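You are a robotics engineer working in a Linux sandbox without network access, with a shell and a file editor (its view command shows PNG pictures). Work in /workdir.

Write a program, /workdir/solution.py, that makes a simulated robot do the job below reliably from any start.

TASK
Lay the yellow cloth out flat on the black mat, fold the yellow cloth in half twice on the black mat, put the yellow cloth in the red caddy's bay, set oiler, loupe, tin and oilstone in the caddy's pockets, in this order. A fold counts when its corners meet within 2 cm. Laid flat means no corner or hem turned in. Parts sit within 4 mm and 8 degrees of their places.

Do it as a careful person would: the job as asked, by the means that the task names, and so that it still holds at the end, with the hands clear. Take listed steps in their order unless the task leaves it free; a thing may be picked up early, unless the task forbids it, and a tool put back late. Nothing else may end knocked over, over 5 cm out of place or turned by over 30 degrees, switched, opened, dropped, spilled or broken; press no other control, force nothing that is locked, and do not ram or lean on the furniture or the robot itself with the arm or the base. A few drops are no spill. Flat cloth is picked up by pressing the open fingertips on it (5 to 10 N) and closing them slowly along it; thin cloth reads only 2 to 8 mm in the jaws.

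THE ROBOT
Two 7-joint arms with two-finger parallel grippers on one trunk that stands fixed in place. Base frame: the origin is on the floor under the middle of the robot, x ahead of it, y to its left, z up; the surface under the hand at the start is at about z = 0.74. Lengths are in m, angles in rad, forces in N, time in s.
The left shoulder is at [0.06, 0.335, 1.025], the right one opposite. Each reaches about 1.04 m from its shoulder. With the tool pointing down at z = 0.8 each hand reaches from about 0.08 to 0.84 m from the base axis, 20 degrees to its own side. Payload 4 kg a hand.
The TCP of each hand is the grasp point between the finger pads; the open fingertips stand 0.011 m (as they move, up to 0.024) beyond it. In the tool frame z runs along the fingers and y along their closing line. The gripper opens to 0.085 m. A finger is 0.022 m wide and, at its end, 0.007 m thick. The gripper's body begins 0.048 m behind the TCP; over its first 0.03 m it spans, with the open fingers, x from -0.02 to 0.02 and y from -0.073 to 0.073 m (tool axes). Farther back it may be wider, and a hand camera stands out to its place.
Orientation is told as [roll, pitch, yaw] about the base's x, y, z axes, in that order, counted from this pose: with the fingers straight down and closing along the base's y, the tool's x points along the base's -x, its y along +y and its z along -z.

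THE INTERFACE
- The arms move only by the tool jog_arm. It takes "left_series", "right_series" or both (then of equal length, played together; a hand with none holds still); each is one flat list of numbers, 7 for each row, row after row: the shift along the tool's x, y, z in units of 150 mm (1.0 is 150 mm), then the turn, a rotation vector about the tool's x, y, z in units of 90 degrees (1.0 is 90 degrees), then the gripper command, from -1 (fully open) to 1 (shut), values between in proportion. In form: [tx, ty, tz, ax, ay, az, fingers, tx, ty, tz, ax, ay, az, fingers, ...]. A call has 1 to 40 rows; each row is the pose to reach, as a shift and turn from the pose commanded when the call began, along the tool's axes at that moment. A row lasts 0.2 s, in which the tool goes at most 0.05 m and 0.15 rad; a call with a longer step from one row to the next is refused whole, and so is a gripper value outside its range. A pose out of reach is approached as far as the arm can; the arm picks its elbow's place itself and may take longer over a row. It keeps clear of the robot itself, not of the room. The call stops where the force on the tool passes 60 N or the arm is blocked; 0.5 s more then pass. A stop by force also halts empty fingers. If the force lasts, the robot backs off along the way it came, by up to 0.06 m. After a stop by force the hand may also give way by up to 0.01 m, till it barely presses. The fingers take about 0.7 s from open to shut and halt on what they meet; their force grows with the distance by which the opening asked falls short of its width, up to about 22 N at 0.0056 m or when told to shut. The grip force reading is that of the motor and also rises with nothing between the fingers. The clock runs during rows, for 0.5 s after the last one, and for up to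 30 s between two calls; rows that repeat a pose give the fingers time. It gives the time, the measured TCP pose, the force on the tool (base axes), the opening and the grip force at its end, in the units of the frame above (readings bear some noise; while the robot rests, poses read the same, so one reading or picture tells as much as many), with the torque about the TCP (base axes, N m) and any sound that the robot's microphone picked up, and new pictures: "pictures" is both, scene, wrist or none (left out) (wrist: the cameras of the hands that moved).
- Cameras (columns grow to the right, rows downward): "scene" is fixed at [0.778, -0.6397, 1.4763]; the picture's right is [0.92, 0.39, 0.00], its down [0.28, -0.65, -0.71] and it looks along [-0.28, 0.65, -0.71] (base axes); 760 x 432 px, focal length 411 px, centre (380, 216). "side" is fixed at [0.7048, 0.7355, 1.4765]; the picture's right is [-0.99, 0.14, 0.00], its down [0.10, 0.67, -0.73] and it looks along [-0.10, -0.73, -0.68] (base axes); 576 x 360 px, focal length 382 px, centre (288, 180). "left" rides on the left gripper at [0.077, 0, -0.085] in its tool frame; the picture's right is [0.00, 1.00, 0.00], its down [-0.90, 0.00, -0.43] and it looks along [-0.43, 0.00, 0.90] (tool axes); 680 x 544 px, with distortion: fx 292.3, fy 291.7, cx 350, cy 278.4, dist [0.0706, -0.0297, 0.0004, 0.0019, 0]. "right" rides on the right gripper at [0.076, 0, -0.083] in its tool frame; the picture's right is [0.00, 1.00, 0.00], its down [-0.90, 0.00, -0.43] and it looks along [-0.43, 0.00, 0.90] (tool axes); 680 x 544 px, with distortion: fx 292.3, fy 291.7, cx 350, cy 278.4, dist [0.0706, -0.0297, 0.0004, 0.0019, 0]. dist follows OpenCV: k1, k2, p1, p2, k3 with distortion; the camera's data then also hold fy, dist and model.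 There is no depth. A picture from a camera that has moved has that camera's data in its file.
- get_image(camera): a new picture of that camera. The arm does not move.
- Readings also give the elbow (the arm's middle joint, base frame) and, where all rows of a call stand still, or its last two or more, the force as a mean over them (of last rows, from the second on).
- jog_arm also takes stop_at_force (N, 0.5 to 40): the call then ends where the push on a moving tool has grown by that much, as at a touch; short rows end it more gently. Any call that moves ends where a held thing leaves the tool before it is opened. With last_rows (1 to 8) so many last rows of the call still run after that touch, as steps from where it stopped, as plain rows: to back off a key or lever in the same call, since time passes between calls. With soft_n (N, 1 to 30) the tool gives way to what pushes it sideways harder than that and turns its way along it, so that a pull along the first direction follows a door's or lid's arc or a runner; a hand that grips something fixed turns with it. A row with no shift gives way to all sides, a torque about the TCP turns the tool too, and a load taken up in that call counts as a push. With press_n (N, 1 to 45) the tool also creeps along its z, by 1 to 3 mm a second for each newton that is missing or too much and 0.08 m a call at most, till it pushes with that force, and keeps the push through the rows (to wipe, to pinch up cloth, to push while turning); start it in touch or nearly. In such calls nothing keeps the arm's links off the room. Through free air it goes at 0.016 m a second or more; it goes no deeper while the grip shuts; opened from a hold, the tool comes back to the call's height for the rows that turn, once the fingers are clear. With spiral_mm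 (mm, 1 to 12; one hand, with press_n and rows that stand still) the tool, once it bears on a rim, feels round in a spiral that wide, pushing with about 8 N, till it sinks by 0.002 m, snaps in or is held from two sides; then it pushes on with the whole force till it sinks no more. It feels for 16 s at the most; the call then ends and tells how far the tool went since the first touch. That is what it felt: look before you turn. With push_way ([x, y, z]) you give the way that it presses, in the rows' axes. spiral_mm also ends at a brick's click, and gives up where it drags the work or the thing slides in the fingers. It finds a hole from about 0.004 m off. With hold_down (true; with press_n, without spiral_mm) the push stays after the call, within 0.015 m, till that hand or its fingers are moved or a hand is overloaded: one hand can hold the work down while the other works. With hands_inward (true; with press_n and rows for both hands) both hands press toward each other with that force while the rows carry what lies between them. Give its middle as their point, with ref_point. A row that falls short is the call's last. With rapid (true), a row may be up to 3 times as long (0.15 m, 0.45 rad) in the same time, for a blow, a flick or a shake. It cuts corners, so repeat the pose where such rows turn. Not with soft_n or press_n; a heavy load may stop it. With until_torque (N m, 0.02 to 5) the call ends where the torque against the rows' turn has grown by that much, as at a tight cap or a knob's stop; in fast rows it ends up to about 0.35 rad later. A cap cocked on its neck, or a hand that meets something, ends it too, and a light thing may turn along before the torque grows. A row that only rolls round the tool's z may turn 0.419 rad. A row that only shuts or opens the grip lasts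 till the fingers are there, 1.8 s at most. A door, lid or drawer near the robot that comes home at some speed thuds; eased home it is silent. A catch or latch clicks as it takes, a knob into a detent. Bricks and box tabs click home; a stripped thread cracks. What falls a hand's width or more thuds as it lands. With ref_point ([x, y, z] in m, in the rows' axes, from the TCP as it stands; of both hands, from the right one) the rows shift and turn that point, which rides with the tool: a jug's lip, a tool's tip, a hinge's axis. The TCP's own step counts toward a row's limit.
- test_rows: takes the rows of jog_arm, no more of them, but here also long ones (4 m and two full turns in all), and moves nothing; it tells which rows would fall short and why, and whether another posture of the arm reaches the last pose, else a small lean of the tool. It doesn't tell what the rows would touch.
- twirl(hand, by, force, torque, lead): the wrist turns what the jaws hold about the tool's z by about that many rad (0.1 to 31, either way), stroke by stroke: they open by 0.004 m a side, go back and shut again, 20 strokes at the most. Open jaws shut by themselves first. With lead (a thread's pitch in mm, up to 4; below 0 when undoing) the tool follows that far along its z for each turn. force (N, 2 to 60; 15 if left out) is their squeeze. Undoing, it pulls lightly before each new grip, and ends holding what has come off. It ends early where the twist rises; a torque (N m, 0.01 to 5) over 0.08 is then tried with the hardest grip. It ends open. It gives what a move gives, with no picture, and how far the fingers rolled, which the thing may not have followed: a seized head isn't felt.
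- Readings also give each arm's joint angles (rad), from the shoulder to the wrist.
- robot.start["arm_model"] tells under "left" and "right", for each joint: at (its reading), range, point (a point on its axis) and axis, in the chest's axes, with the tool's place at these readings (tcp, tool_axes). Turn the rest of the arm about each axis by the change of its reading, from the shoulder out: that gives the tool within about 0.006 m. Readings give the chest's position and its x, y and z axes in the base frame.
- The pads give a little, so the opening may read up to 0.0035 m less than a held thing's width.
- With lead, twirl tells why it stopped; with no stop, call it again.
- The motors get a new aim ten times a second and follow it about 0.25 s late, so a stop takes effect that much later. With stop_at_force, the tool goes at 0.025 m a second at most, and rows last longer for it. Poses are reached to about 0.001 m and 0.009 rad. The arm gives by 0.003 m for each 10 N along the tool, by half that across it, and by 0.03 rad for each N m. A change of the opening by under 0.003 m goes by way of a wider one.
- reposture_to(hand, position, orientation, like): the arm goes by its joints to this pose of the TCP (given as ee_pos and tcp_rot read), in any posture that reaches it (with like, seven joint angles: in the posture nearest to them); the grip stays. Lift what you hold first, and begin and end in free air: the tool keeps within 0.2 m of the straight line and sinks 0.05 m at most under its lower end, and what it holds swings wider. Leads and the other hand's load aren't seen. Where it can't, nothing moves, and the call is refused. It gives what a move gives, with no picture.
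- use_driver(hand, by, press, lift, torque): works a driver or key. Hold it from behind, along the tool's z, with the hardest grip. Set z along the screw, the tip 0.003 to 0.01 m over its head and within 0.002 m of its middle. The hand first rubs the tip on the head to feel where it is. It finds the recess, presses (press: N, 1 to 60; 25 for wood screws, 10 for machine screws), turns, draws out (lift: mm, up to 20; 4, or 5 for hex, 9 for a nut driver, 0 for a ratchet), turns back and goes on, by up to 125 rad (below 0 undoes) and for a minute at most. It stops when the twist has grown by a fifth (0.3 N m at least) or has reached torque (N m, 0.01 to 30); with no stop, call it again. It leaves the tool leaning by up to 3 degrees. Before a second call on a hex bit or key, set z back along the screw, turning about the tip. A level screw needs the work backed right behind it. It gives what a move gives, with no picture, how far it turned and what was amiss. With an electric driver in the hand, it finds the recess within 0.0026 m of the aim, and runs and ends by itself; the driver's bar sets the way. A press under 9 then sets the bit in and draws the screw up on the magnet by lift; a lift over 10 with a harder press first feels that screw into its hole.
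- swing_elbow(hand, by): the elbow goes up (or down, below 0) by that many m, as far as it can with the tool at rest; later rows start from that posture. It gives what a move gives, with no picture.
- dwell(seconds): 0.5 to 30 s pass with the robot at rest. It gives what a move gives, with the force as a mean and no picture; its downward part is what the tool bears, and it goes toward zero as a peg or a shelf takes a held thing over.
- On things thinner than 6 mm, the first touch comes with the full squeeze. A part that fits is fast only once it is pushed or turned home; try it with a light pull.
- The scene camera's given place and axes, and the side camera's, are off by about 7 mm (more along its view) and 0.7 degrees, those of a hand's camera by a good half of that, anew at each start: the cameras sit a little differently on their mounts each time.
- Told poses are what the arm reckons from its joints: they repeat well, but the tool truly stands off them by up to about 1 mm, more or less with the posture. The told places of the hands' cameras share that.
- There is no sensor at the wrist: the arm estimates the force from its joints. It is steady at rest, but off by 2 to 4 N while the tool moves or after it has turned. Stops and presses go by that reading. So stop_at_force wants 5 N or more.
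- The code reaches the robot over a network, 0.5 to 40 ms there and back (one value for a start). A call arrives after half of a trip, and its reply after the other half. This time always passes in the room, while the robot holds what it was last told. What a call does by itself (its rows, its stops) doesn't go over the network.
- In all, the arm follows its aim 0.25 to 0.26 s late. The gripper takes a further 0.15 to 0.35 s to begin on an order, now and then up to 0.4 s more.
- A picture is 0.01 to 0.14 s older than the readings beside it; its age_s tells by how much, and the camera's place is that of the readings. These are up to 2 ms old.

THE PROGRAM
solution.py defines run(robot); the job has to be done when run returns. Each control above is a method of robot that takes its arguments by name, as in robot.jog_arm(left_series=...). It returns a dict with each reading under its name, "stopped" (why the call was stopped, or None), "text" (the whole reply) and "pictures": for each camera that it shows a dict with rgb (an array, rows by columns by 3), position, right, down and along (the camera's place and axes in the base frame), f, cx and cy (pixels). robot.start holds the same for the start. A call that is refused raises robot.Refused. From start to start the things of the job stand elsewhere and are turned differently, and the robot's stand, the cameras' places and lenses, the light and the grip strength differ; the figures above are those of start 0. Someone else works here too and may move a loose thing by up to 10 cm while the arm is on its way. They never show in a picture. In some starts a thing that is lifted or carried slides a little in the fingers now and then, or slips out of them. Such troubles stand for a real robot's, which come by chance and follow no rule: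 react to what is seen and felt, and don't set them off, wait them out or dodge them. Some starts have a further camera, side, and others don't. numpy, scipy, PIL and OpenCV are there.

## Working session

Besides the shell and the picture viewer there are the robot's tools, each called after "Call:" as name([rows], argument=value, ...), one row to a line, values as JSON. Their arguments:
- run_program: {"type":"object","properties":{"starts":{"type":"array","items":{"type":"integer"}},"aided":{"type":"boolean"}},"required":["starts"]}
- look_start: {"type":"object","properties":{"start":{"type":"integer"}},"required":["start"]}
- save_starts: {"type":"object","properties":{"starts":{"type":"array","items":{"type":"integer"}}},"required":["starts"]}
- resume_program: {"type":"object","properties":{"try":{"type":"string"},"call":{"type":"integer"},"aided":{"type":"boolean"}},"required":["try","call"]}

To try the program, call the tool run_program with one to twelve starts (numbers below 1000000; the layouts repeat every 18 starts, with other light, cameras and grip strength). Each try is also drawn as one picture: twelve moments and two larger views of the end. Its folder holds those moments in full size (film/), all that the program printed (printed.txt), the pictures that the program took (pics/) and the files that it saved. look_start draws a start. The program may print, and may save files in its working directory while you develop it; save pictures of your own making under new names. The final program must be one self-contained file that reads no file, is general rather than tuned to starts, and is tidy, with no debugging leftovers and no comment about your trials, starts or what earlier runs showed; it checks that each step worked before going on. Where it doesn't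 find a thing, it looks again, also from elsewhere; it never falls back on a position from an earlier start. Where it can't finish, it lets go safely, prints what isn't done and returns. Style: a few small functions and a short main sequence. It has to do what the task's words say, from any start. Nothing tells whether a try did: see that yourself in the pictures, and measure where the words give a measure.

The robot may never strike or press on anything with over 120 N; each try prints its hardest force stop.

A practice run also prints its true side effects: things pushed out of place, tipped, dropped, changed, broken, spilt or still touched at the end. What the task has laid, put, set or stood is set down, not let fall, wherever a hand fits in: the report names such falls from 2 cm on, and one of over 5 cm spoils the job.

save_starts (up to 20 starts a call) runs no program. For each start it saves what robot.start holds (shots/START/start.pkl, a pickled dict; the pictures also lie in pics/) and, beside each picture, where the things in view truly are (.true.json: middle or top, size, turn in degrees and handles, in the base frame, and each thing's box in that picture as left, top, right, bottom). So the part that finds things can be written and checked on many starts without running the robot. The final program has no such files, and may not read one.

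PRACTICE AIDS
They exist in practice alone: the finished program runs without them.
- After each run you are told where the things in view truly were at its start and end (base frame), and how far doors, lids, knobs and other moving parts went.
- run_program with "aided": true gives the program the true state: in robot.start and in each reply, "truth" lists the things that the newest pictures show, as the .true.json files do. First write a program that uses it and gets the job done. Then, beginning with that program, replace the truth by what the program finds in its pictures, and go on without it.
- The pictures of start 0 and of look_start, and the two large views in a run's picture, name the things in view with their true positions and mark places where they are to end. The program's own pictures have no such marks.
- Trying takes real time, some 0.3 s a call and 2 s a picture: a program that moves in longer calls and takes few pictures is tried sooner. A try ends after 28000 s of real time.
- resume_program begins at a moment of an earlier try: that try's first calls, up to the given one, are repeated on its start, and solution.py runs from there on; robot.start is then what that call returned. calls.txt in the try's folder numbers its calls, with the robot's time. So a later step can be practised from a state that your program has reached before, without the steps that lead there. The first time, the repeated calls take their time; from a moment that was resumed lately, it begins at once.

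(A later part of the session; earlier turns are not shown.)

Call:
run_program(starts=[110,111,112,113,114,115,116,117,118,119,107,106], aided=true)

```text
start 110: the program ran to its end; ended at 337 s after 132 calls; force stops 0; side effects: wiper is still touched; picture: runs/124_start110/film.png
truly, at the start (base frame, m): yellow cloth middle [0.334, -0.142, 0.759], its own corners [[0.244, -0.186, 0.741], [0.286, -0.104, 0.741], [0.374, -0.102, 0.798], [0.284, -0.217, 0.747]], 23% lying open; black mat top [0.67, 0.145, 0.743], turned -90.0 degrees; red caddy's bay top [0.732, -0.21, 0.744], turned -90.0 degrees; black loupe middle [0.393, -0.063, 0.76], turned 61.0 degrees; small oiler middle [0.48, -0.301, 0.799], turned 100.0 degrees; marking blue tin middle [0.507, -0.151, 0.756], turned 82.0 degrees; orange oilstone middle [0.417, -0.225, 0.752], turned -25.0 degrees; red caddy middle [0.7, -0.21, 0.755], turned -90.0 degrees; blue lead middle [0.562, -0.475, 0.746]; blue plug middle [0.682, -0.433, 0.751], turned -90.0 degrees
truly, at the end (base frame, m): yellow cloth middle [0.718, -0.213, 0.749], its own corners [[0.647, -0.139, 0.748], [0.661, -0.143, 0.753], [0.654, -0.155, 0.753], [0.648, -0.14, 0.745]], 27% lying open; black mat top [0.67, 0.145, 0.743], turned -90.0 degrees; red caddy's bay top [0.732, -0.21, 0.744], turned -90.0 degrees; black loupe middle [0.393, -0.063, 0.76], turned 61.0 degrees; small oiler middle [0.48, -0.301, 0.799], turned 100.0 degrees; marking blue tin middle [0.507, -0.151, 0.756], turned 82.0 degrees; orange oilstone middle [0.417, -0.225, 0.752], turned -25.0 degrees; red caddy middle [0.7, -0.21, 0.755], turned -90.0 degrees; blue plug middle [0.682, -0.433, 0.751], turned -90.0 degrees; blue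 plug middle [0.682, -0.517, 0.751], turned -90.0 degrees; blue lead middle [0.562, -0.475, 0.746]; yellow plug middle [0.682, -0.583, 0.751], turned -90.0 degrees; yellow plug middle [0.682, -0.667, 0.751], turned -90.0 degrees; yellow lead middle [0.562, -0.625, 0.746]
truly, parts that move: door lever turns from 0 (shut) to 40 (open) degrees: -0 at the start, -0 to -0 on the way, -0 at the end
  208 s: the cloth lies flat
  309 s: the corners that show meet within 16 mm

start 111: the program ran to its end; ended at 331 s after 122 calls; force stops 0; side effects: wiper is still touched; picture: runs/124_start111/film.png
truly, at the start (base frame, m): yellow cloth middle [0.337, -0.179, 0.756], its own corners [[0.263, -0.23, 0.741], [0.301, -0.14, 0.741], [0.37, -0.068, 0.761], [0.303, -0.265, 0.741]], 25% lying open; black mat top [0.72, 0.095, 0.743], turned -90.0 degrees; red caddy's bay top [0.782, -0.26, 0.744], turned -90.0 degrees; black loupe middle [0.528, -0.195, 0.76], turned -29.0 degrees; small oiler middle [0.474, -0.399, 0.799], turned 82.0 degrees; marking blue tin middle [0.449, -0.262, 0.756], turned -29.0 degrees; orange oilstone middle [0.459, -0.115, 0.752], turned -27.0 degrees; red caddy middle [0.75, -0.26, 0.755], turned -90.0 degrees; blue lead middle [0.612, -0.525, 0.746]; blue plug middle [0.732, -0.483, 0.751], turned -90.0 degrees; blue plug middle [0.732, -0.567, 0.751], turned -90.0 degrees
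truly, at the end (base frame, m): yellow cloth middle [0.78, 0.078, 0.746], its own corners [[0.861, 0.196, 0.747], [0.87, -0.062, 0.748], [0.632, -0.053, 0.746], [0.647, 0.22, 0.744]], 84% lying open; black mat top [0.72, 0.095, 0.743], turned -90.0 degrees; red caddy's bay top [0.782, -0.26, 0.744], turned -90.0 degrees; black loupe middle [0.528, -0.195, 0.76], turned -29.0 degrees; small oiler middle [0.474, -0.399, 0.799], turned 82.0 degrees; marking blue tin middle [0.449, -0.262, 0.756], turned -29.0 degrees; orange oilstone middle [0.459, -0.115, 0.752], turned -27.0 degrees; red caddy middle [0.75, -0.26, 0.755], turned -90.0 degrees
truly, parts that move: door lever turns from 0 (shut) to 40 (open) degrees: -0 at the start, -0 to -0 on the way, -0 at the end

start 112: the program ran to its end; ended at 336 s after 131 calls; force stops 0; side effects: wiper is still touched; picture: runs/124_start112/film.png
truly, at the start (base frame, m): yellow cloth middle [0.44, -0.102, 0.763], its own corners [[0.375, -0.172, 0.746], [0.403, -0.075, 0.741], [0.476, -0.055, 0.747], [0.424, -0.202, 0.749]], 20% lying open; black mat top [0.72, 0.195, 0.743], turned -90.0 degrees; red caddy's bay top [0.782, -0.16, 0.744], turned -90.0 degrees; black loupe middle [0.497, -0.034, 0.76], turned -74.0 degrees; small oiler middle [0.387, -0.301, 0.799], turned -36.0 degrees; marking blue tin middle [0.549, -0.114, 0.756], turned 63.0 degrees; orange oilstone middle [0.384, -0.004, 0.752], turned -59.0 degrees; red caddy middle [0.75, -0.16, 0.755], turned -90.0 degrees
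truly, at the end (base frame, m): yellow cloth middle [0.669, 0.168, 0.747], its own corners [[0.761, 0.286, 0.743], [0.553, 0.303, 0.744], [0.544, 0.063, 0.766], [0.774, 0.147, 0.752]], 73% lying open; black mat top [0.72, 0.195, 0.743], turned -90.0 degrees; red caddy's bay top [0.782, -0.16, 0.744], turned -90.0 degrees; black loupe middle [0.497, -0.034, 0.76], turned -74.0 degrees; small oiler middle [0.387, -0.301, 0.799], turned -36.0 degrees; marking blue tin middle [0.549, -0.114, 0.756], turned 63.0 degrees; orange oilstone middle [0.384, -0.004, 0.752], turned -59.0 degrees
truly, parts that move: door lever turns from 0 (shut) to 40 (open) degrees: -0 at the start, -0 to -0 on the way, -0 at the end

start 113: the program ran to its end; ended at 333 s after 138 calls; force stops 0; side effects: none; picture: runs/124_start113/film.png
truly, at the start (base frame, m): yellow cloth middle [0.45, -0.132, 0.758], its own corners [[0.361, -0.167, 0.741], [0.409, -0.091, 0.741], [0.519, -0.04, 0.743], [0.396, -0.17, 0.742]], 24% lying open; black mat top [0.72, 0.195, 0.743], turned -90.0 degrees; red caddy's bay top [0.782, -0.16, 0.744], turned -90.0 degrees; black loupe middle [0.476, -0.024, 0.76], turned 109.0 degrees; small oiler middle [0.556, -0.087, 0.799], turned 7.0 degrees; marking blue tin middle [0.431, -0.286, 0.756], turned 38.0 degrees; orange oilstone middle [0.698, -0.329, 0.752], turned -23.0 degrees; red caddy middle [0.75, -0.16, 0.755], turned -90.0 degrees; blue lead middle [0.612, -0.425, 0.746]
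truly, at the end (base frame, m): yellow cloth middle [0.744, 0.173, 0.746], its own corners [[0.892, 0.306, 0.748], [0.874, 0.068, 0.744], [0.597, 0.053, 0.744], [0.648, 0.293, 0.769]], 86% lying open; black mat top [0.72, 0.195, 0.743], turned -90.0 degrees; red caddy's bay top [0.782, -0.16, 0.744], turned -90.0 degrees; black loupe middle [0.476, -0.024, 0.76], turned 109.0 degrees; small oiler middle [0.556, -0.087, 0.799], turned 7.0 degrees; marking blue tin middle [0.431, -0.286, 0.756], turned 38.0 degrees; orange oilstone middle [0.698, -0.329, 0.752], turned -23.0 degrees; blue lead middle [0.612, -0.425, 0.746]; red caddy middle [0.75, -0.16, 0.755], turned -90.0 degrees; blue plug middle [0.732, -0.383, 0.751], turned -90.0 degrees
truly, parts that move: door lever turns from 0 (shut) to 40 (open) degrees: -0 at the start, -0 to -0 on the way, -0 at the end
  297 s: the arms would have met

start 114: the program ran to its end; ended at 331 s after 133 calls; force stops 0; side effects: none; picture: runs/124_start114/film.png
truly, at the start (base frame, m): yellow cloth middle [0.417, -0.085, 0.758], its own corners [[0.355, -0.151, 0.741], [0.395, -0.045, 0.741], [0.444, -0.044, 0.78], [0.365, -0.158, 0.743]], 23% lying open; black mat top [0.72, 0.245, 0.743], turned -90.0 degrees; red caddy's bay top [0.782, -0.11, 0.744], turned -90.0 degrees; black loupe middle [0.451, 0.103, 0.76], turned -88.0 degrees; small oiler middle [0.48, -0.075, 0.799], turned 11.0 degrees; marking blue tin middle [0.571, -0.212, 0.756], turned -98.0 degrees; orange oilstone middle [0.567, -0.019, 0.752], turned -36.0 degrees; blue lead middle [0.612, -0.375, 0.746]; red caddy middle [0.75, -0.11, 0.755], turned -90.0 degrees; blue plug middle [0.732, -0.333, 0.751],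 turned -90.0 degrees; blue plug middle [0.732, -0.417, 0.751], turned -90.0 degrees; yellow lead middle [0.612, -0.525, 0.746]; yellow plug middle [0.732, -0.483, 0.751], turned -90.0 degrees
truly, at the end (base frame, m): yellow cloth middle [0.683, 0.221, 0.744], its own corners [[0.536, 0.082, 0.747], [0.54, 0.351, 0.756], [0.83, 0.353, 0.749], [0.83, 0.087, 0.746]], 100% lying open; black mat top [0.72, 0.245, 0.743], turned -90.0 degrees; red caddy's bay top [0.782, -0.11, 0.744], turned -90.0 degrees; black loupe middle [0.451, 0.103, 0.76], turned -88.0 degrees; small oiler middle [0.48, -0.075, 0.799], turned 11.0 degrees; marking blue tin middle [0.571, -0.212, 0.756], turned -98.0 degrees; orange oilstone middle [0.567, -0.019, 0.752], turned -36.0 degrees; red caddy middle [0.75, -0.11, 0.755], turned -90.0 degrees
truly, parts that move: door lever turns from 0 (shut) to 40 (open) degrees: -0 at the start, -0 to -0 on the way, -0 at the end
  325 s: the cloth lies flat

start 115: the program ran to its end; ended at 333 s after 129 calls; force stops 0; side effects: wiper is still touched; picture: runs/124_start115/film.png
truly, at the start (base frame, m): yellow cloth middle [0.344, -0.173, 0.757], its own corners [[0.271, -0.233, 0.741], [0.3, -0.135, 0.741], [0.358, -0.042, 0.741], [0.314, -0.217, 0.742]], 26% lying open; black mat top [0.67, 0.145, 0.743], turned -90.0 degrees; red caddy's bay top [0.732, -0.21, 0.744], turned -90.0 degrees; black loupe middle [0.477, -0.125, 0.76], turned -107.0 degrees; small oiler middle [0.412, -0.244, 0.799], turned 134.0 degrees; marking blue tin middle [0.389, 0.031, 0.756], turned 131.0 degrees; orange oilstone middle [0.525, -0.311, 0.752], turned 108.0 degrees; red caddy middle [0.7, -0.21, 0.755], turned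 -90.0 degrees; blue lead middle [0.562, -0.475, 0.746]; blue plug middle [0.682, -0.433, 0.751], turned -90.0 degrees; blue plug middle [0.682, -0.517, 0.751], turned -90.0 degrees
truly, at the end (base frame, m): yellow cloth middle [0.634, 0.16, 0.754], its own corners [[0.483, 0.216, 0.745], [0.485, 0.216, 0.751], [0.776, 0.226, 0.745], [0.776, 0.217, 0.744]], 40% lying open; black mat top [0.67, 0.145, 0.743], turned -90.0 degrees; red caddy's bay top [0.732, -0.21, 0.744], turned -90.0 degrees; black loupe middle [0.477, -0.125, 0.76], turned -107.0 degrees; small oiler middle [0.412, -0.244, 0.799], turned 134.0 degrees; marking blue tin middle [0.389, 0.031, 0.756], turned 131.0 degrees; orange oilstone middle [0.525, -0.311, 0.752], turned 108.0 degrees; red caddy middle [0.7, -0.21, 0.755], turned -90.0 degrees
truly, parts that move: door lever turns from 0 (shut) to 40 (open) degrees: -0 at the start, -0 to -0 on the way, -0 at the end
  275 s: the cloth lies flat

start 116: the program ran to its end; ended at 336 s after 129 calls; force stops 0; side effects: none; picture: runs/124_start116/film.png
truly, at the start (base frame, m): yellow cloth middle [0.43, -0.202, 0.757], its own corners [[0.357, -0.255, 0.74], [0.36, -0.185, 0.741], [0.487, -0.177, 0.741], [0.448, -0.279, 0.756]], 28% lying open; black mat top [0.67, 0.045, 0.743], turned -90.0 degrees; red caddy's bay top [0.732, -0.31, 0.744], turned -90.0 degrees; black loupe middle [0.504, -0.301, 0.76], turned -127.0 degrees; small oiler middle [0.506, -0.379, 0.799], turned 106.0 degrees; marking blue tin middle [0.339, -0.17, 0.757], turned -19.0 degrees; orange oilstone middle [0.347, -0.284, 0.753], turned 60.0 degrees; red caddy middle [0.7, -0.31, 0.755], turned -90.0 degrees; blue lead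 middle [0.562, -0.575, 0.746]
truly, at the end (base frame, m): yellow cloth middle [0.508, 0.139, 0.748], its own corners [[0.545, 0.203, 0.744], [0.501, 0.301, 0.721], [0.47, 0.193, 0.745], [0.507, -0.063, 0.746]], 46% lying open; black mat top [0.67, 0.045, 0.743], turned -90.0 degrees; red caddy's bay top [0.732, -0.31, 0.744], turned -90.0 degrees; black loupe middle [0.504, -0.301, 0.76], turned -127.0 degrees; small oiler middle [0.506, -0.379, 0.799], turned 106.0 degrees; marking blue tin middle [0.342, -0.167, 0.756], turned -8.0 degrees; orange oilstone middle [0.347, -0.284, 0.752], turned 60.0 degrees; red caddy middle [0.7, -0.31, 0.755], turned -90.0 degrees
truly, parts that move: door lever turns from 0 (shut) to 40 (open) degrees: -0 at the start, -0 to -0 on the way, -0 at the end

start 117: the program ran to its end; ended at 332 s after 122 calls; force stops 0; side effects: wiper is still touched; picture: runs/124_start117/film.png
truly, at the start (base frame, m): yellow cloth middle [0.379, -0.13, 0.755], its own corners [[0.304, -0.185, 0.741], [0.339, -0.092, 0.741], [0.421, -0.088, 0.771], [0.358, -0.227, 0.743]], 24% lying open; black mat top [0.72, 0.095, 0.743], turned -90.0 degrees; red caddy's bay top [0.782, -0.26, 0.744], turned -90.0 degrees; black loupe middle [0.479, 0.055, 0.76], turned -4.0 degrees; small oiler middle [0.398, -0.283, 0.799], turned 116.0 degrees; marking blue tin middle [0.54, -0.157, 0.756], turned 31.0 degrees; orange oilstone middle [0.525, -0.259, 0.752], turned 44.0 degrees; red caddy middle [0.75, -0.26, 0.755], turned -90.0 degrees; blue lead middle [0.612, -0.525, 0.746]; blue plug middle [0.732, -0.483, 0.751], turned -90.0 degrees
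truly, at the end (base frame, m): yellow cloth middle [0.702, 0.121, 0.753], its own corners [[0.674, -0.009, 0.755], [0.809, 0.133, 0.752], [0.731, 0.269, 0.764], [0.535, 0.12, 0.744]], 55% lying open; black mat top [0.72, 0.095, 0.743], turned -90.0 degrees; red caddy's bay top [0.782, -0.26, 0.744], turned -90.0 degrees; black loupe middle [0.479, 0.055, 0.76], turned -4.0 degrees; small oiler middle [0.398, -0.283, 0.799], turned 116.0 degrees; marking blue tin middle [0.54, -0.157, 0.756], turned 31.0 degrees; orange oilstone middle [0.525, -0.259, 0.752], turned 44.0 degrees; red caddy middle [0.75, -0.26, 0.755], turned -90.0 degrees; blue lead middle [0.612, -0.525, 0.746]; blue plug middle [0.732, -0.483, 0.751], turned -90.0 degrees
truly, parts that move: door lever turns from 0 (shut) to 40 (open) degrees: -0 at the start, -0 to -0 on the way, -0 at the end

start 118: the program ran to its end; ended at 324 s after 130 calls; force stops 0; side effects: none; picture: runs/124_start118/film.png
truly, at the start (base frame, m): yellow cloth middle [0.409, -0.223, 0.755], its own corners [[0.346, -0.279, 0.741], [0.377, -0.17, 0.741], [0.416, -0.092, 0.757], [0.388, -0.239, 0.763]], 25% lying open; black mat top [0.72, 0.045, 0.743], turned -90.0 degrees; red caddy's bay top [0.782, -0.31, 0.744], turned -90.0 degrees; black loupe middle [0.56, -0.208, 0.76], turned -164.0 degrees; small oiler middle [0.518, -0.422, 0.799], turned -11.0 degrees; marking blue tin middle [0.447, -0.138, 0.756], turned 132.0 degrees; orange oilstone middle [0.529, -0.295, 0.752], turned 117.0 degrees; red caddy middle [0.75, -0.31, 0.755], turned -90.0 degrees; blue lead middle [0.612, -0.575, 0.746]; blue plug middle [0.732, -0.533, 0.751], turned -90.0 degrees; blue plug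 middle [0.732, -0.617, 0.751], turned -90.0 degrees
truly, at the end (base frame, m): yellow cloth middle [0.784, -0.308, 0.748], its own corners [[0.722, -0.228, 0.746], [0.725, -0.239, 0.751], [0.726, -0.245, 0.751], [0.719, -0.23, 0.745]], 27% lying open; black mat top [0.72, 0.045, 0.743], turned -90.0 degrees; red caddy's bay top [0.782, -0.31, 0.744], turned -90.0 degrees; black loupe middle [0.56, -0.208, 0.76], turned -164.0 degrees; small oiler middle [0.518, -0.422, 0.799], turned -11.0 degrees; marking blue tin middle [0.447, -0.138, 0.756], turned 132.0 degrees; orange oilstone middle [0.529, -0.295, 0.752], turned 117.0 degrees; red caddy middle [0.75, -0.31, 0.755], turned -90.0 degrees; blue plug middle [0.732, -0.533, 0.751], turned -90.0 degrees; blue lead middle [0.612, -0.575, 0.746]; blue plug middle [0.732, -0.617, 0.751], turned -90.0 degrees
truly, parts that move: door lever turns from 0 (shut) to 40 (open) degrees: -0 at the start, -0 to -0 on the way, -0 at the end
  183 s: the cloth lies flat
  290 s: the corners that show meet within 20 mm
  322 s: the corners that show meet within 6 mm

start 119: the program ran to its end; ended at 331 s after 128 calls; force stops 0; side effects: wiper is still touched; picture: runs/124_start119/film.png
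truly, at the start (base frame, m): yellow cloth middle [0.393, -0.125, 0.758], its own corners [[0.315, -0.175, 0.741], [0.37, -0.07, 0.741], [0.437, -0.071, 0.75], [0.369, -0.164, 0.742]], 23% lying open; black mat top [0.72, 0.195, 0.743], turned -90.0 degrees; red caddy's bay top [0.782, -0.16, 0.744], turned -90.0 degrees; black loupe middle [0.536, -0.071, 0.76], turned -142.0 degrees; small oiler middle [0.52, -0.268, 0.799], turned 79.0 degrees; marking blue tin middle [0.63, -0.327, 0.756], turned -1.0 degrees; orange oilstone middle [0.556, -0.188, 0.752], turned 179.0 degrees; blue lead middle [0.612, -0.425, 0.746]; red caddy middle [0.75, -0.16, 0.755], turned -90.0 degrees; blue plug middle [0.732, -0.383, 0.751], turned -90.0 degrees; blue plug middle [0.732, -0.467, 0.751], turned -90.0 degrees; yellow lead middle [0.612, -0.575, 0.746]; yellow plug middle [0.732, -0.533, 0.751], turned -90.0 degrees
truly, at the end (base frame, m): yellow cloth middle [0.68, 0.171, 0.745], its own corners [[0.778, 0.305, 0.751], [0.798, 0.055, 0.781], [0.548, 0.05, 0.764], [0.552, 0.295, 0.754]], 86% lying open; black mat top [0.72, 0.195, 0.743], turned -90.0 degrees; red caddy's bay top [0.782, -0.16, 0.744], turned -90.0 degrees; black loupe middle [0.536, -0.071, 0.76], turned -142.0 degrees; small oiler middle [0.52, -0.268, 0.799], turned 79.0 degrees; marking blue tin middle [0.63, -0.327, 0.756], turned -1.0 degrees; orange oilstone middle [0.556, -0.188, 0.752], turned 179.0 degrees; red caddy middle [0.75, -0.16, 0.755], turned -90.0 degrees
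truly, parts that move: door lever turns from 0 (shut) to 40 (open) degrees: -0 at the start, -0 to -0 on the way, -0 at the end

start 107: the program ran to its end; ended at 333 s after 136 calls; force stops 0; side effects: none; picture: runs/124_start107/film.png
truly, at the start (base frame, m): yellow cloth middle [0.42, -0.213, 0.761], its own corners [[0.353, -0.276, 0.741], [0.368, -0.197, 0.741], [0.455, -0.15, 0.767], [0.416, -0.289, 0.787]], 22% lying open; black mat top [0.72, 0.145, 0.743], turned -90.0 degrees; red caddy's bay top [0.782, -0.21, 0.744], turned -90.0 degrees; black loupe middle [0.324, -0.191, 0.76], turned 128.0 degrees; small oiler middle [0.445, -0.358, 0.799], turned 45.0 degrees; marking blue tin middle [0.524, -0.263, 0.756], turned 178.0 degrees; orange oilstone middle [0.484, -0.149, 0.752], turned 42.0 degrees; blue lead middle [0.612, -0.475, 0.746]; red caddy middle [0.75, -0.21, 0.755], turned -90.0 degrees; blue plug middle [0.732, -0.433, 0.751], turned -90.0 degrees; blue plug middle [0.732, -0.517, 0.751], turned -90.0 degrees
truly, at the end (base frame, m): yellow cloth middle [0.677, 0.095, 0.746], its own corners [[0.54, 0.243, 0.746], [0.815, 0.23, 0.744], [0.775, -0.015, 0.753], [0.545, 0.022, 0.744]], 87% lying open; black mat top [0.72, 0.145, 0.743], turned -90.0 degrees; red caddy's bay top [0.782, -0.21, 0.744], turned -90.0 degrees; black loupe middle [0.324, -0.191, 0.76], turned 128.0 degrees; small oiler middle [0.445, -0.358, 0.799], turned 45.0 degrees; marking blue tin middle [0.524, -0.263, 0.756], turned 178.0 degrees; orange oilstone middle [0.484, -0.149, 0.752], turned 42.0 degrees; blue lead middle [0.612, -0.475, 0.746]; yellow lead middle [0.612, -0.625, 0.746]; blue plug middle [0.732, -0.433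, 0.751], turned -90.0 degrees; blue plug middle [0.732, -0.517, 0.751], turned -90.0 degrees; yellow plug middle [0.732, -0.583, 0.751], turned -90.0 degrees; red caddy middle [0.75, -0.21, 0.755], turned -90.0 degrees
truly, parts that move: door lever turns from 0 (shut) to 40 (open) degrees: -0 at the start, -0 to -0 on the way, -0 at the end

start 106: the program ran to its end; ended at 332 s after 130 calls; force stops 0; side effects: none; picture: runs/124_start106/film.png
truly, at the start (base frame, m): yellow cloth middle [0.395, -0.125, 0.76], its own corners [[0.307, -0.175, 0.741], [0.362, -0.078, 0.741], [0.443, -0.043, 0.792], [0.338, -0.154, 0.742]], 24% lying open; black mat top [0.72, 0.195, 0.743], turned -90.0 degrees; red caddy's bay top [0.782, -0.16, 0.744], turned -90.0 degrees; black loupe middle [0.515, -0.321, 0.76], turned -103.0 degrees; small oiler middle [0.483, -0.163, 0.799], turned -166.0 degrees; marking blue tin middle [0.451, -0.048, 0.756], turned 23.0 degrees; orange oilstone middle [0.55, -0.078, 0.752], turned -78.0 degrees; red caddy middle [0.75, -0.16, 0.755], turned -90.0 degrees; blue lead middle [0.612, -0.425, 0.746]; blue plug middle [0.732, -0.383, 0.751], turned -90.0 degrees; blue plug middle [0.732, -0.467, 0.751], turned -90.0 degrees
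truly, at the end (base frame, m): yellow cloth middle [0.747, 0.15, 0.748], its own corners [[0.816, 0.216, 0.746], [0.826, 0.198, 0.754], [0.813, 0.21, 0.756], [0.821, 0.21, 0.745]], 27% lying open; black mat top [0.72, 0.195, 0.743], turned -90.0 degrees; red caddy's bay top [0.782, -0.16, 0.744], turned -90.0 degrees; black loupe middle [0.515, -0.321, 0.76], turned -103.0 degrees; small oiler middle [0.483, -0.163, 0.799], turned -166.0 degrees; marking blue tin middle [0.451, -0.048, 0.756], turned 23.0 degrees; orange oilstone middle [0.55, -0.078, 0.752], turned -78.0 degrees; red caddy middle [0.75, -0.16, 0.755], turned -90.0 degrees; blue lead middle [0.612, -0.425, 0.746]; blue plug middle [0.732, -0.383, 0.751], turned -90.0 degrees
truly, parts that move: door lever turns from 0 (shut) to 40 (open) degrees: -0 at the start, -0 to -0 on the way, -0 at the end
  227 s: the cloth lies flat
```

```bash
cd /workdir; sed -n '/^def dbg_cloth/,/^def /p' dev/dbg.py; for d in runs/124_start*; do echo -n "${d#*start}: "; grep -h "^CLOTH\|^SLIP\|^PINCH\|UNWIND\|^NEWS" $d/log.txt | sed -E 's/^CLOTH ([a-z0-9]+)[^[]*\[\[.*\]\] ([0-9.]+) .*/\1 \2/' | cut -c1-60 | tr '\n' ';'; echo; done; ls runs/124_start119 | head -30 | tr '\n' ' '
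```

```text
def dbg_cloth(tag, bench, poses={}):
    view, outline = LAST; mid = box_of(outline)[0][:2]
    half = 0.25 if openness(outline) > 0.31 or tag[:3] in ("one", "far", "hem") else 0.125
    plan = Plan(bench.mat[:2] - [0.02, 0] if on_mat(bench.mat, mid) and half > 0.2 else mid, half, MAT_Z + 0.002, half / 220)
    im = np.ascontiguousarray(view.sample(plan.points).clip(0, 255).astype(np.uint8)[..., ::-1])
    px = lambda p: tuple(int(round(v)) for v in (np.asarray(p[:2]) - plan.origin) / plan.step)
    c = TRUTH.get("yellow cloth")
    if c:
        k = np.array(c["own_corners"])
        for q, col in zip(k, ((0, 0, 255), (0, 255, 0), (255, 0, 255), (255, 255, 0))): cv2.circle(im, px(view.ground(view.pixels(q), MAT_Z + 0.002)[0]), 5, col, 2)
        dbg("CLOTH", tag, c["own_corners"], c["lies_open"], c["top_z"], "hems", np.linalg.norm((k - np.roll(k, -1, 0))[:, :2], axis=1).round(3).tolist(), "spread", np.linalg.norm((k[:, None] - k)[..., :2], axis=2).max().round(3), f"#{_N[0]}")
    else: dbg("CLOTH", tag, "[[]]", round(openness(outline), 2), f"#{_N[0]}")
    for p in poses.values():
        for s in (1, -1): cv2.line(im, *[px(from_frame([*tips_at(p)[:2], p[3]], [x, s * (p[6] / 2 + 0.003)])) for x in (-0.011, 0.011)], (255, 60, 0), 2)
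    im = np.ascontiguousarray(im.transpose(1, 0, 2)[::-1, ::-1])
    cv2.putText(im, f"{tag} #{_N[0]} a={openness(outline):.3f}", (4, im.shape[0] - 6), 0, 0.7, (255, 255, 255), 2)
    _N[1] += 1
    cv2.imwrite(f"d{_N[1]:02d}.jpg", im)
    _pickle.dump(dict(tag=tag, call=_N[0], outline=outline, mat=bench.mat, truth=c, poses=poses, parts={p.name: f for p, f in bench.parts.items()}), open(f"d{_N[1]:02d}.pkl", "wb"))

def dbg_held(tag, x=None):
106: one 0.24;far 0.3;far 0.53;edge 0.48;drag 0.8;wipe 0.88;NEWS the cloth lies flat;fold1 0.98;strip 0.5;close 0.26;close 0.27;
107: one 0.22;edge 0.35;drag 0.81;drag 0.83;hem 0.84;drag 0.78;drag 0.81;hem 0.87;drag 0.77;drag 0.79;edge 0.89;PINCH FAILED;SLIP SNAG;
110: one 0.23;far 0.41;hem 0.45;PINCH FAILED;hem 0.48;drag 0.72;drag 0.87;NEWS the cloth lies flat;fold1 1.0;strip 0.49;UNWIND left [-0.086, 1.216, -1.058, 0.496, -2.325, -1.609, 1;close 0.26;close 0.26;NEWS the corners that show meet within 16 mm;stow 0.26;
111: one 0.25;far 0.43;PINCH FAILED;far 0.42;far 0.4;one 0.4;far 0.36;hem 0.5;drag 0.82;drag 0.84;
112: one 0.2;far 0.51;edge 0.48;PINCH FAILED;edge 0.48;drag 0.76;drag 0.76;hem 0.79;PINCH FAILED;hem 0.78;drag 0.74;drag 0.78;edge 0.79;
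113: one 0.24;edge 0.43;edge 0.39;drag 0.84;drag 0.89;edge 0.9;PINCH FAILED;SLIP SNAG;edge 0.88;PINCH FAILED;SLIP SNAG;edge 0.88;NEWS the arms would have met;wipe 0.88;
114: one 0.23;far 0.35;far 0.41;PINCH FAILED;far 0.42;far 0.43;one 0.41;edge 0.58;drag 0.95;drag 0.99;NEWS the cloth lies flat;fold1 1.0;
115: one 0.26;far 0.5;edge 0.45;edge 0.78;hem 0.78;PINCH FAILED;hem 0.78;drag 0.86;drag 1.0;NEWS the cloth lies flat;fold1 0.99;strip 0.51;
116: one 0.28;far 0.29;far 0.3;far 0.33;far 0.33;edge 0.33;drag 0.75;drag 0.82;edge 0.87;far 0.46;
117: one 0.24;far 0.34;edge 0.28;far 0.32;edge 0.79;SLIP stopped in row 25 (left hand): the held thing left the ;far 0.33;far 0.31;one 0.54;
118: one 0.25;far 0.41;hem 0.56;drag 0.75;drag 0.88;NEWS the cloth lies flat;fold1 1.0;strip 0.51;UNWIND left [0.002, 1.225, -1.004, 0.471, -2.353, -1.454, 1.;close 0.27;close 0.27;close 0.27;NEWS the corners that show meet within 20 mm;stow 0.27;close 0.27;NEWS the corners that show meet within 6 mm;
119: one 0.23;edge 0.54;SLIP stopped in row 4 (right hand): the held thing left the ;far 0.41;hem 0.46;one 0.56;far 0.42;edge 0.4;drag 0.72;drag 0.84;
calls.txt d01.jpg d01.pkl d02.jpg d02.pkl d03.jpg d03.pkl d04.jpg d04.pkl d05.jpg d05.pkl d06.jpg d06.pkl d07.jpg d07.pkl d08.jpg d08.pkl d09.jpg d09.pkl film film.png log.txt pics printed.txt solution.py 
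```

```bash
cd /workdir; cat dev/final.sh; cat /tmp/p.py; grep -n "EDGE_FROM\|PATIENCE" dev/*.py | grep -v sol_batch; wc -l dev/[a-f]_*.py
```

```text
#!/bin/bash
cd /workdir; python3 - <<'P'
import re
s=''.join(open('dev/'+f).read()+'\n\n' for f in('a_head.py','b_motion.py','c_vision.py','d_cloth.py','e_parts.py','f_main.py'))
s=''.join(l for l in s.splitlines(True) if '#DBG' not in l)
open('solution.py','w').write(re.sub(r'\n{4,}','\n\n\n',s).rstrip()+'\n')
P
python3 dev/lint.py solution.py; grep -n -i "dbg\|LAST\b\|SCORE\[\|truth" solution.py | grep -v " last"; wc -l solution.py; date
def sub(f,a,b):
    f='/workdir/dev/'+f; s=open(f).read(); assert s.count(a)==1,(f,a,s.count(a)); open(f,'w').write(s.replace(a,b))

import re
def fn(s,name):
    return re.search(r'^def %s\(.*?(?=^def |^# ---|^class |\Z)'%name,s,re.S|re.M)[0]
def put(name,text,F='d_cloth.py'):
    F='/workdir/dev/'+F; s=open(F).read(); open(F,'w').write(s.replace(fn(s,name),text.lstrip('\n')+('\n\n' if text else '')))
dev/a_head.py:29:PATIENCE = 3600         # seconds after which the cloth is given up
dev/a_head.py:30:EDGE_FROM = 0.0
dev/d_cloth.py:405:        plan = (is_hem and openness(outline) > EDGE_FROM and plan_edge_drape(bench, tips, deeper)) or plan_drape(bench, tips, is_hem, deeper)
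dev/d_cloth.py:503:    while bench.rig.state["time"] < PATIENCE:
dev/d_cloth.py:804:        if bench.rig.state["time"] > PATIENCE:
  101 dev/a_head.py
  214 dev/b_motion.py
  196 dev/c_vision.py
  808 dev/d_cloth.py
  301 dev/e_parts.py
   25 dev/f_main.py
 1645 total
```

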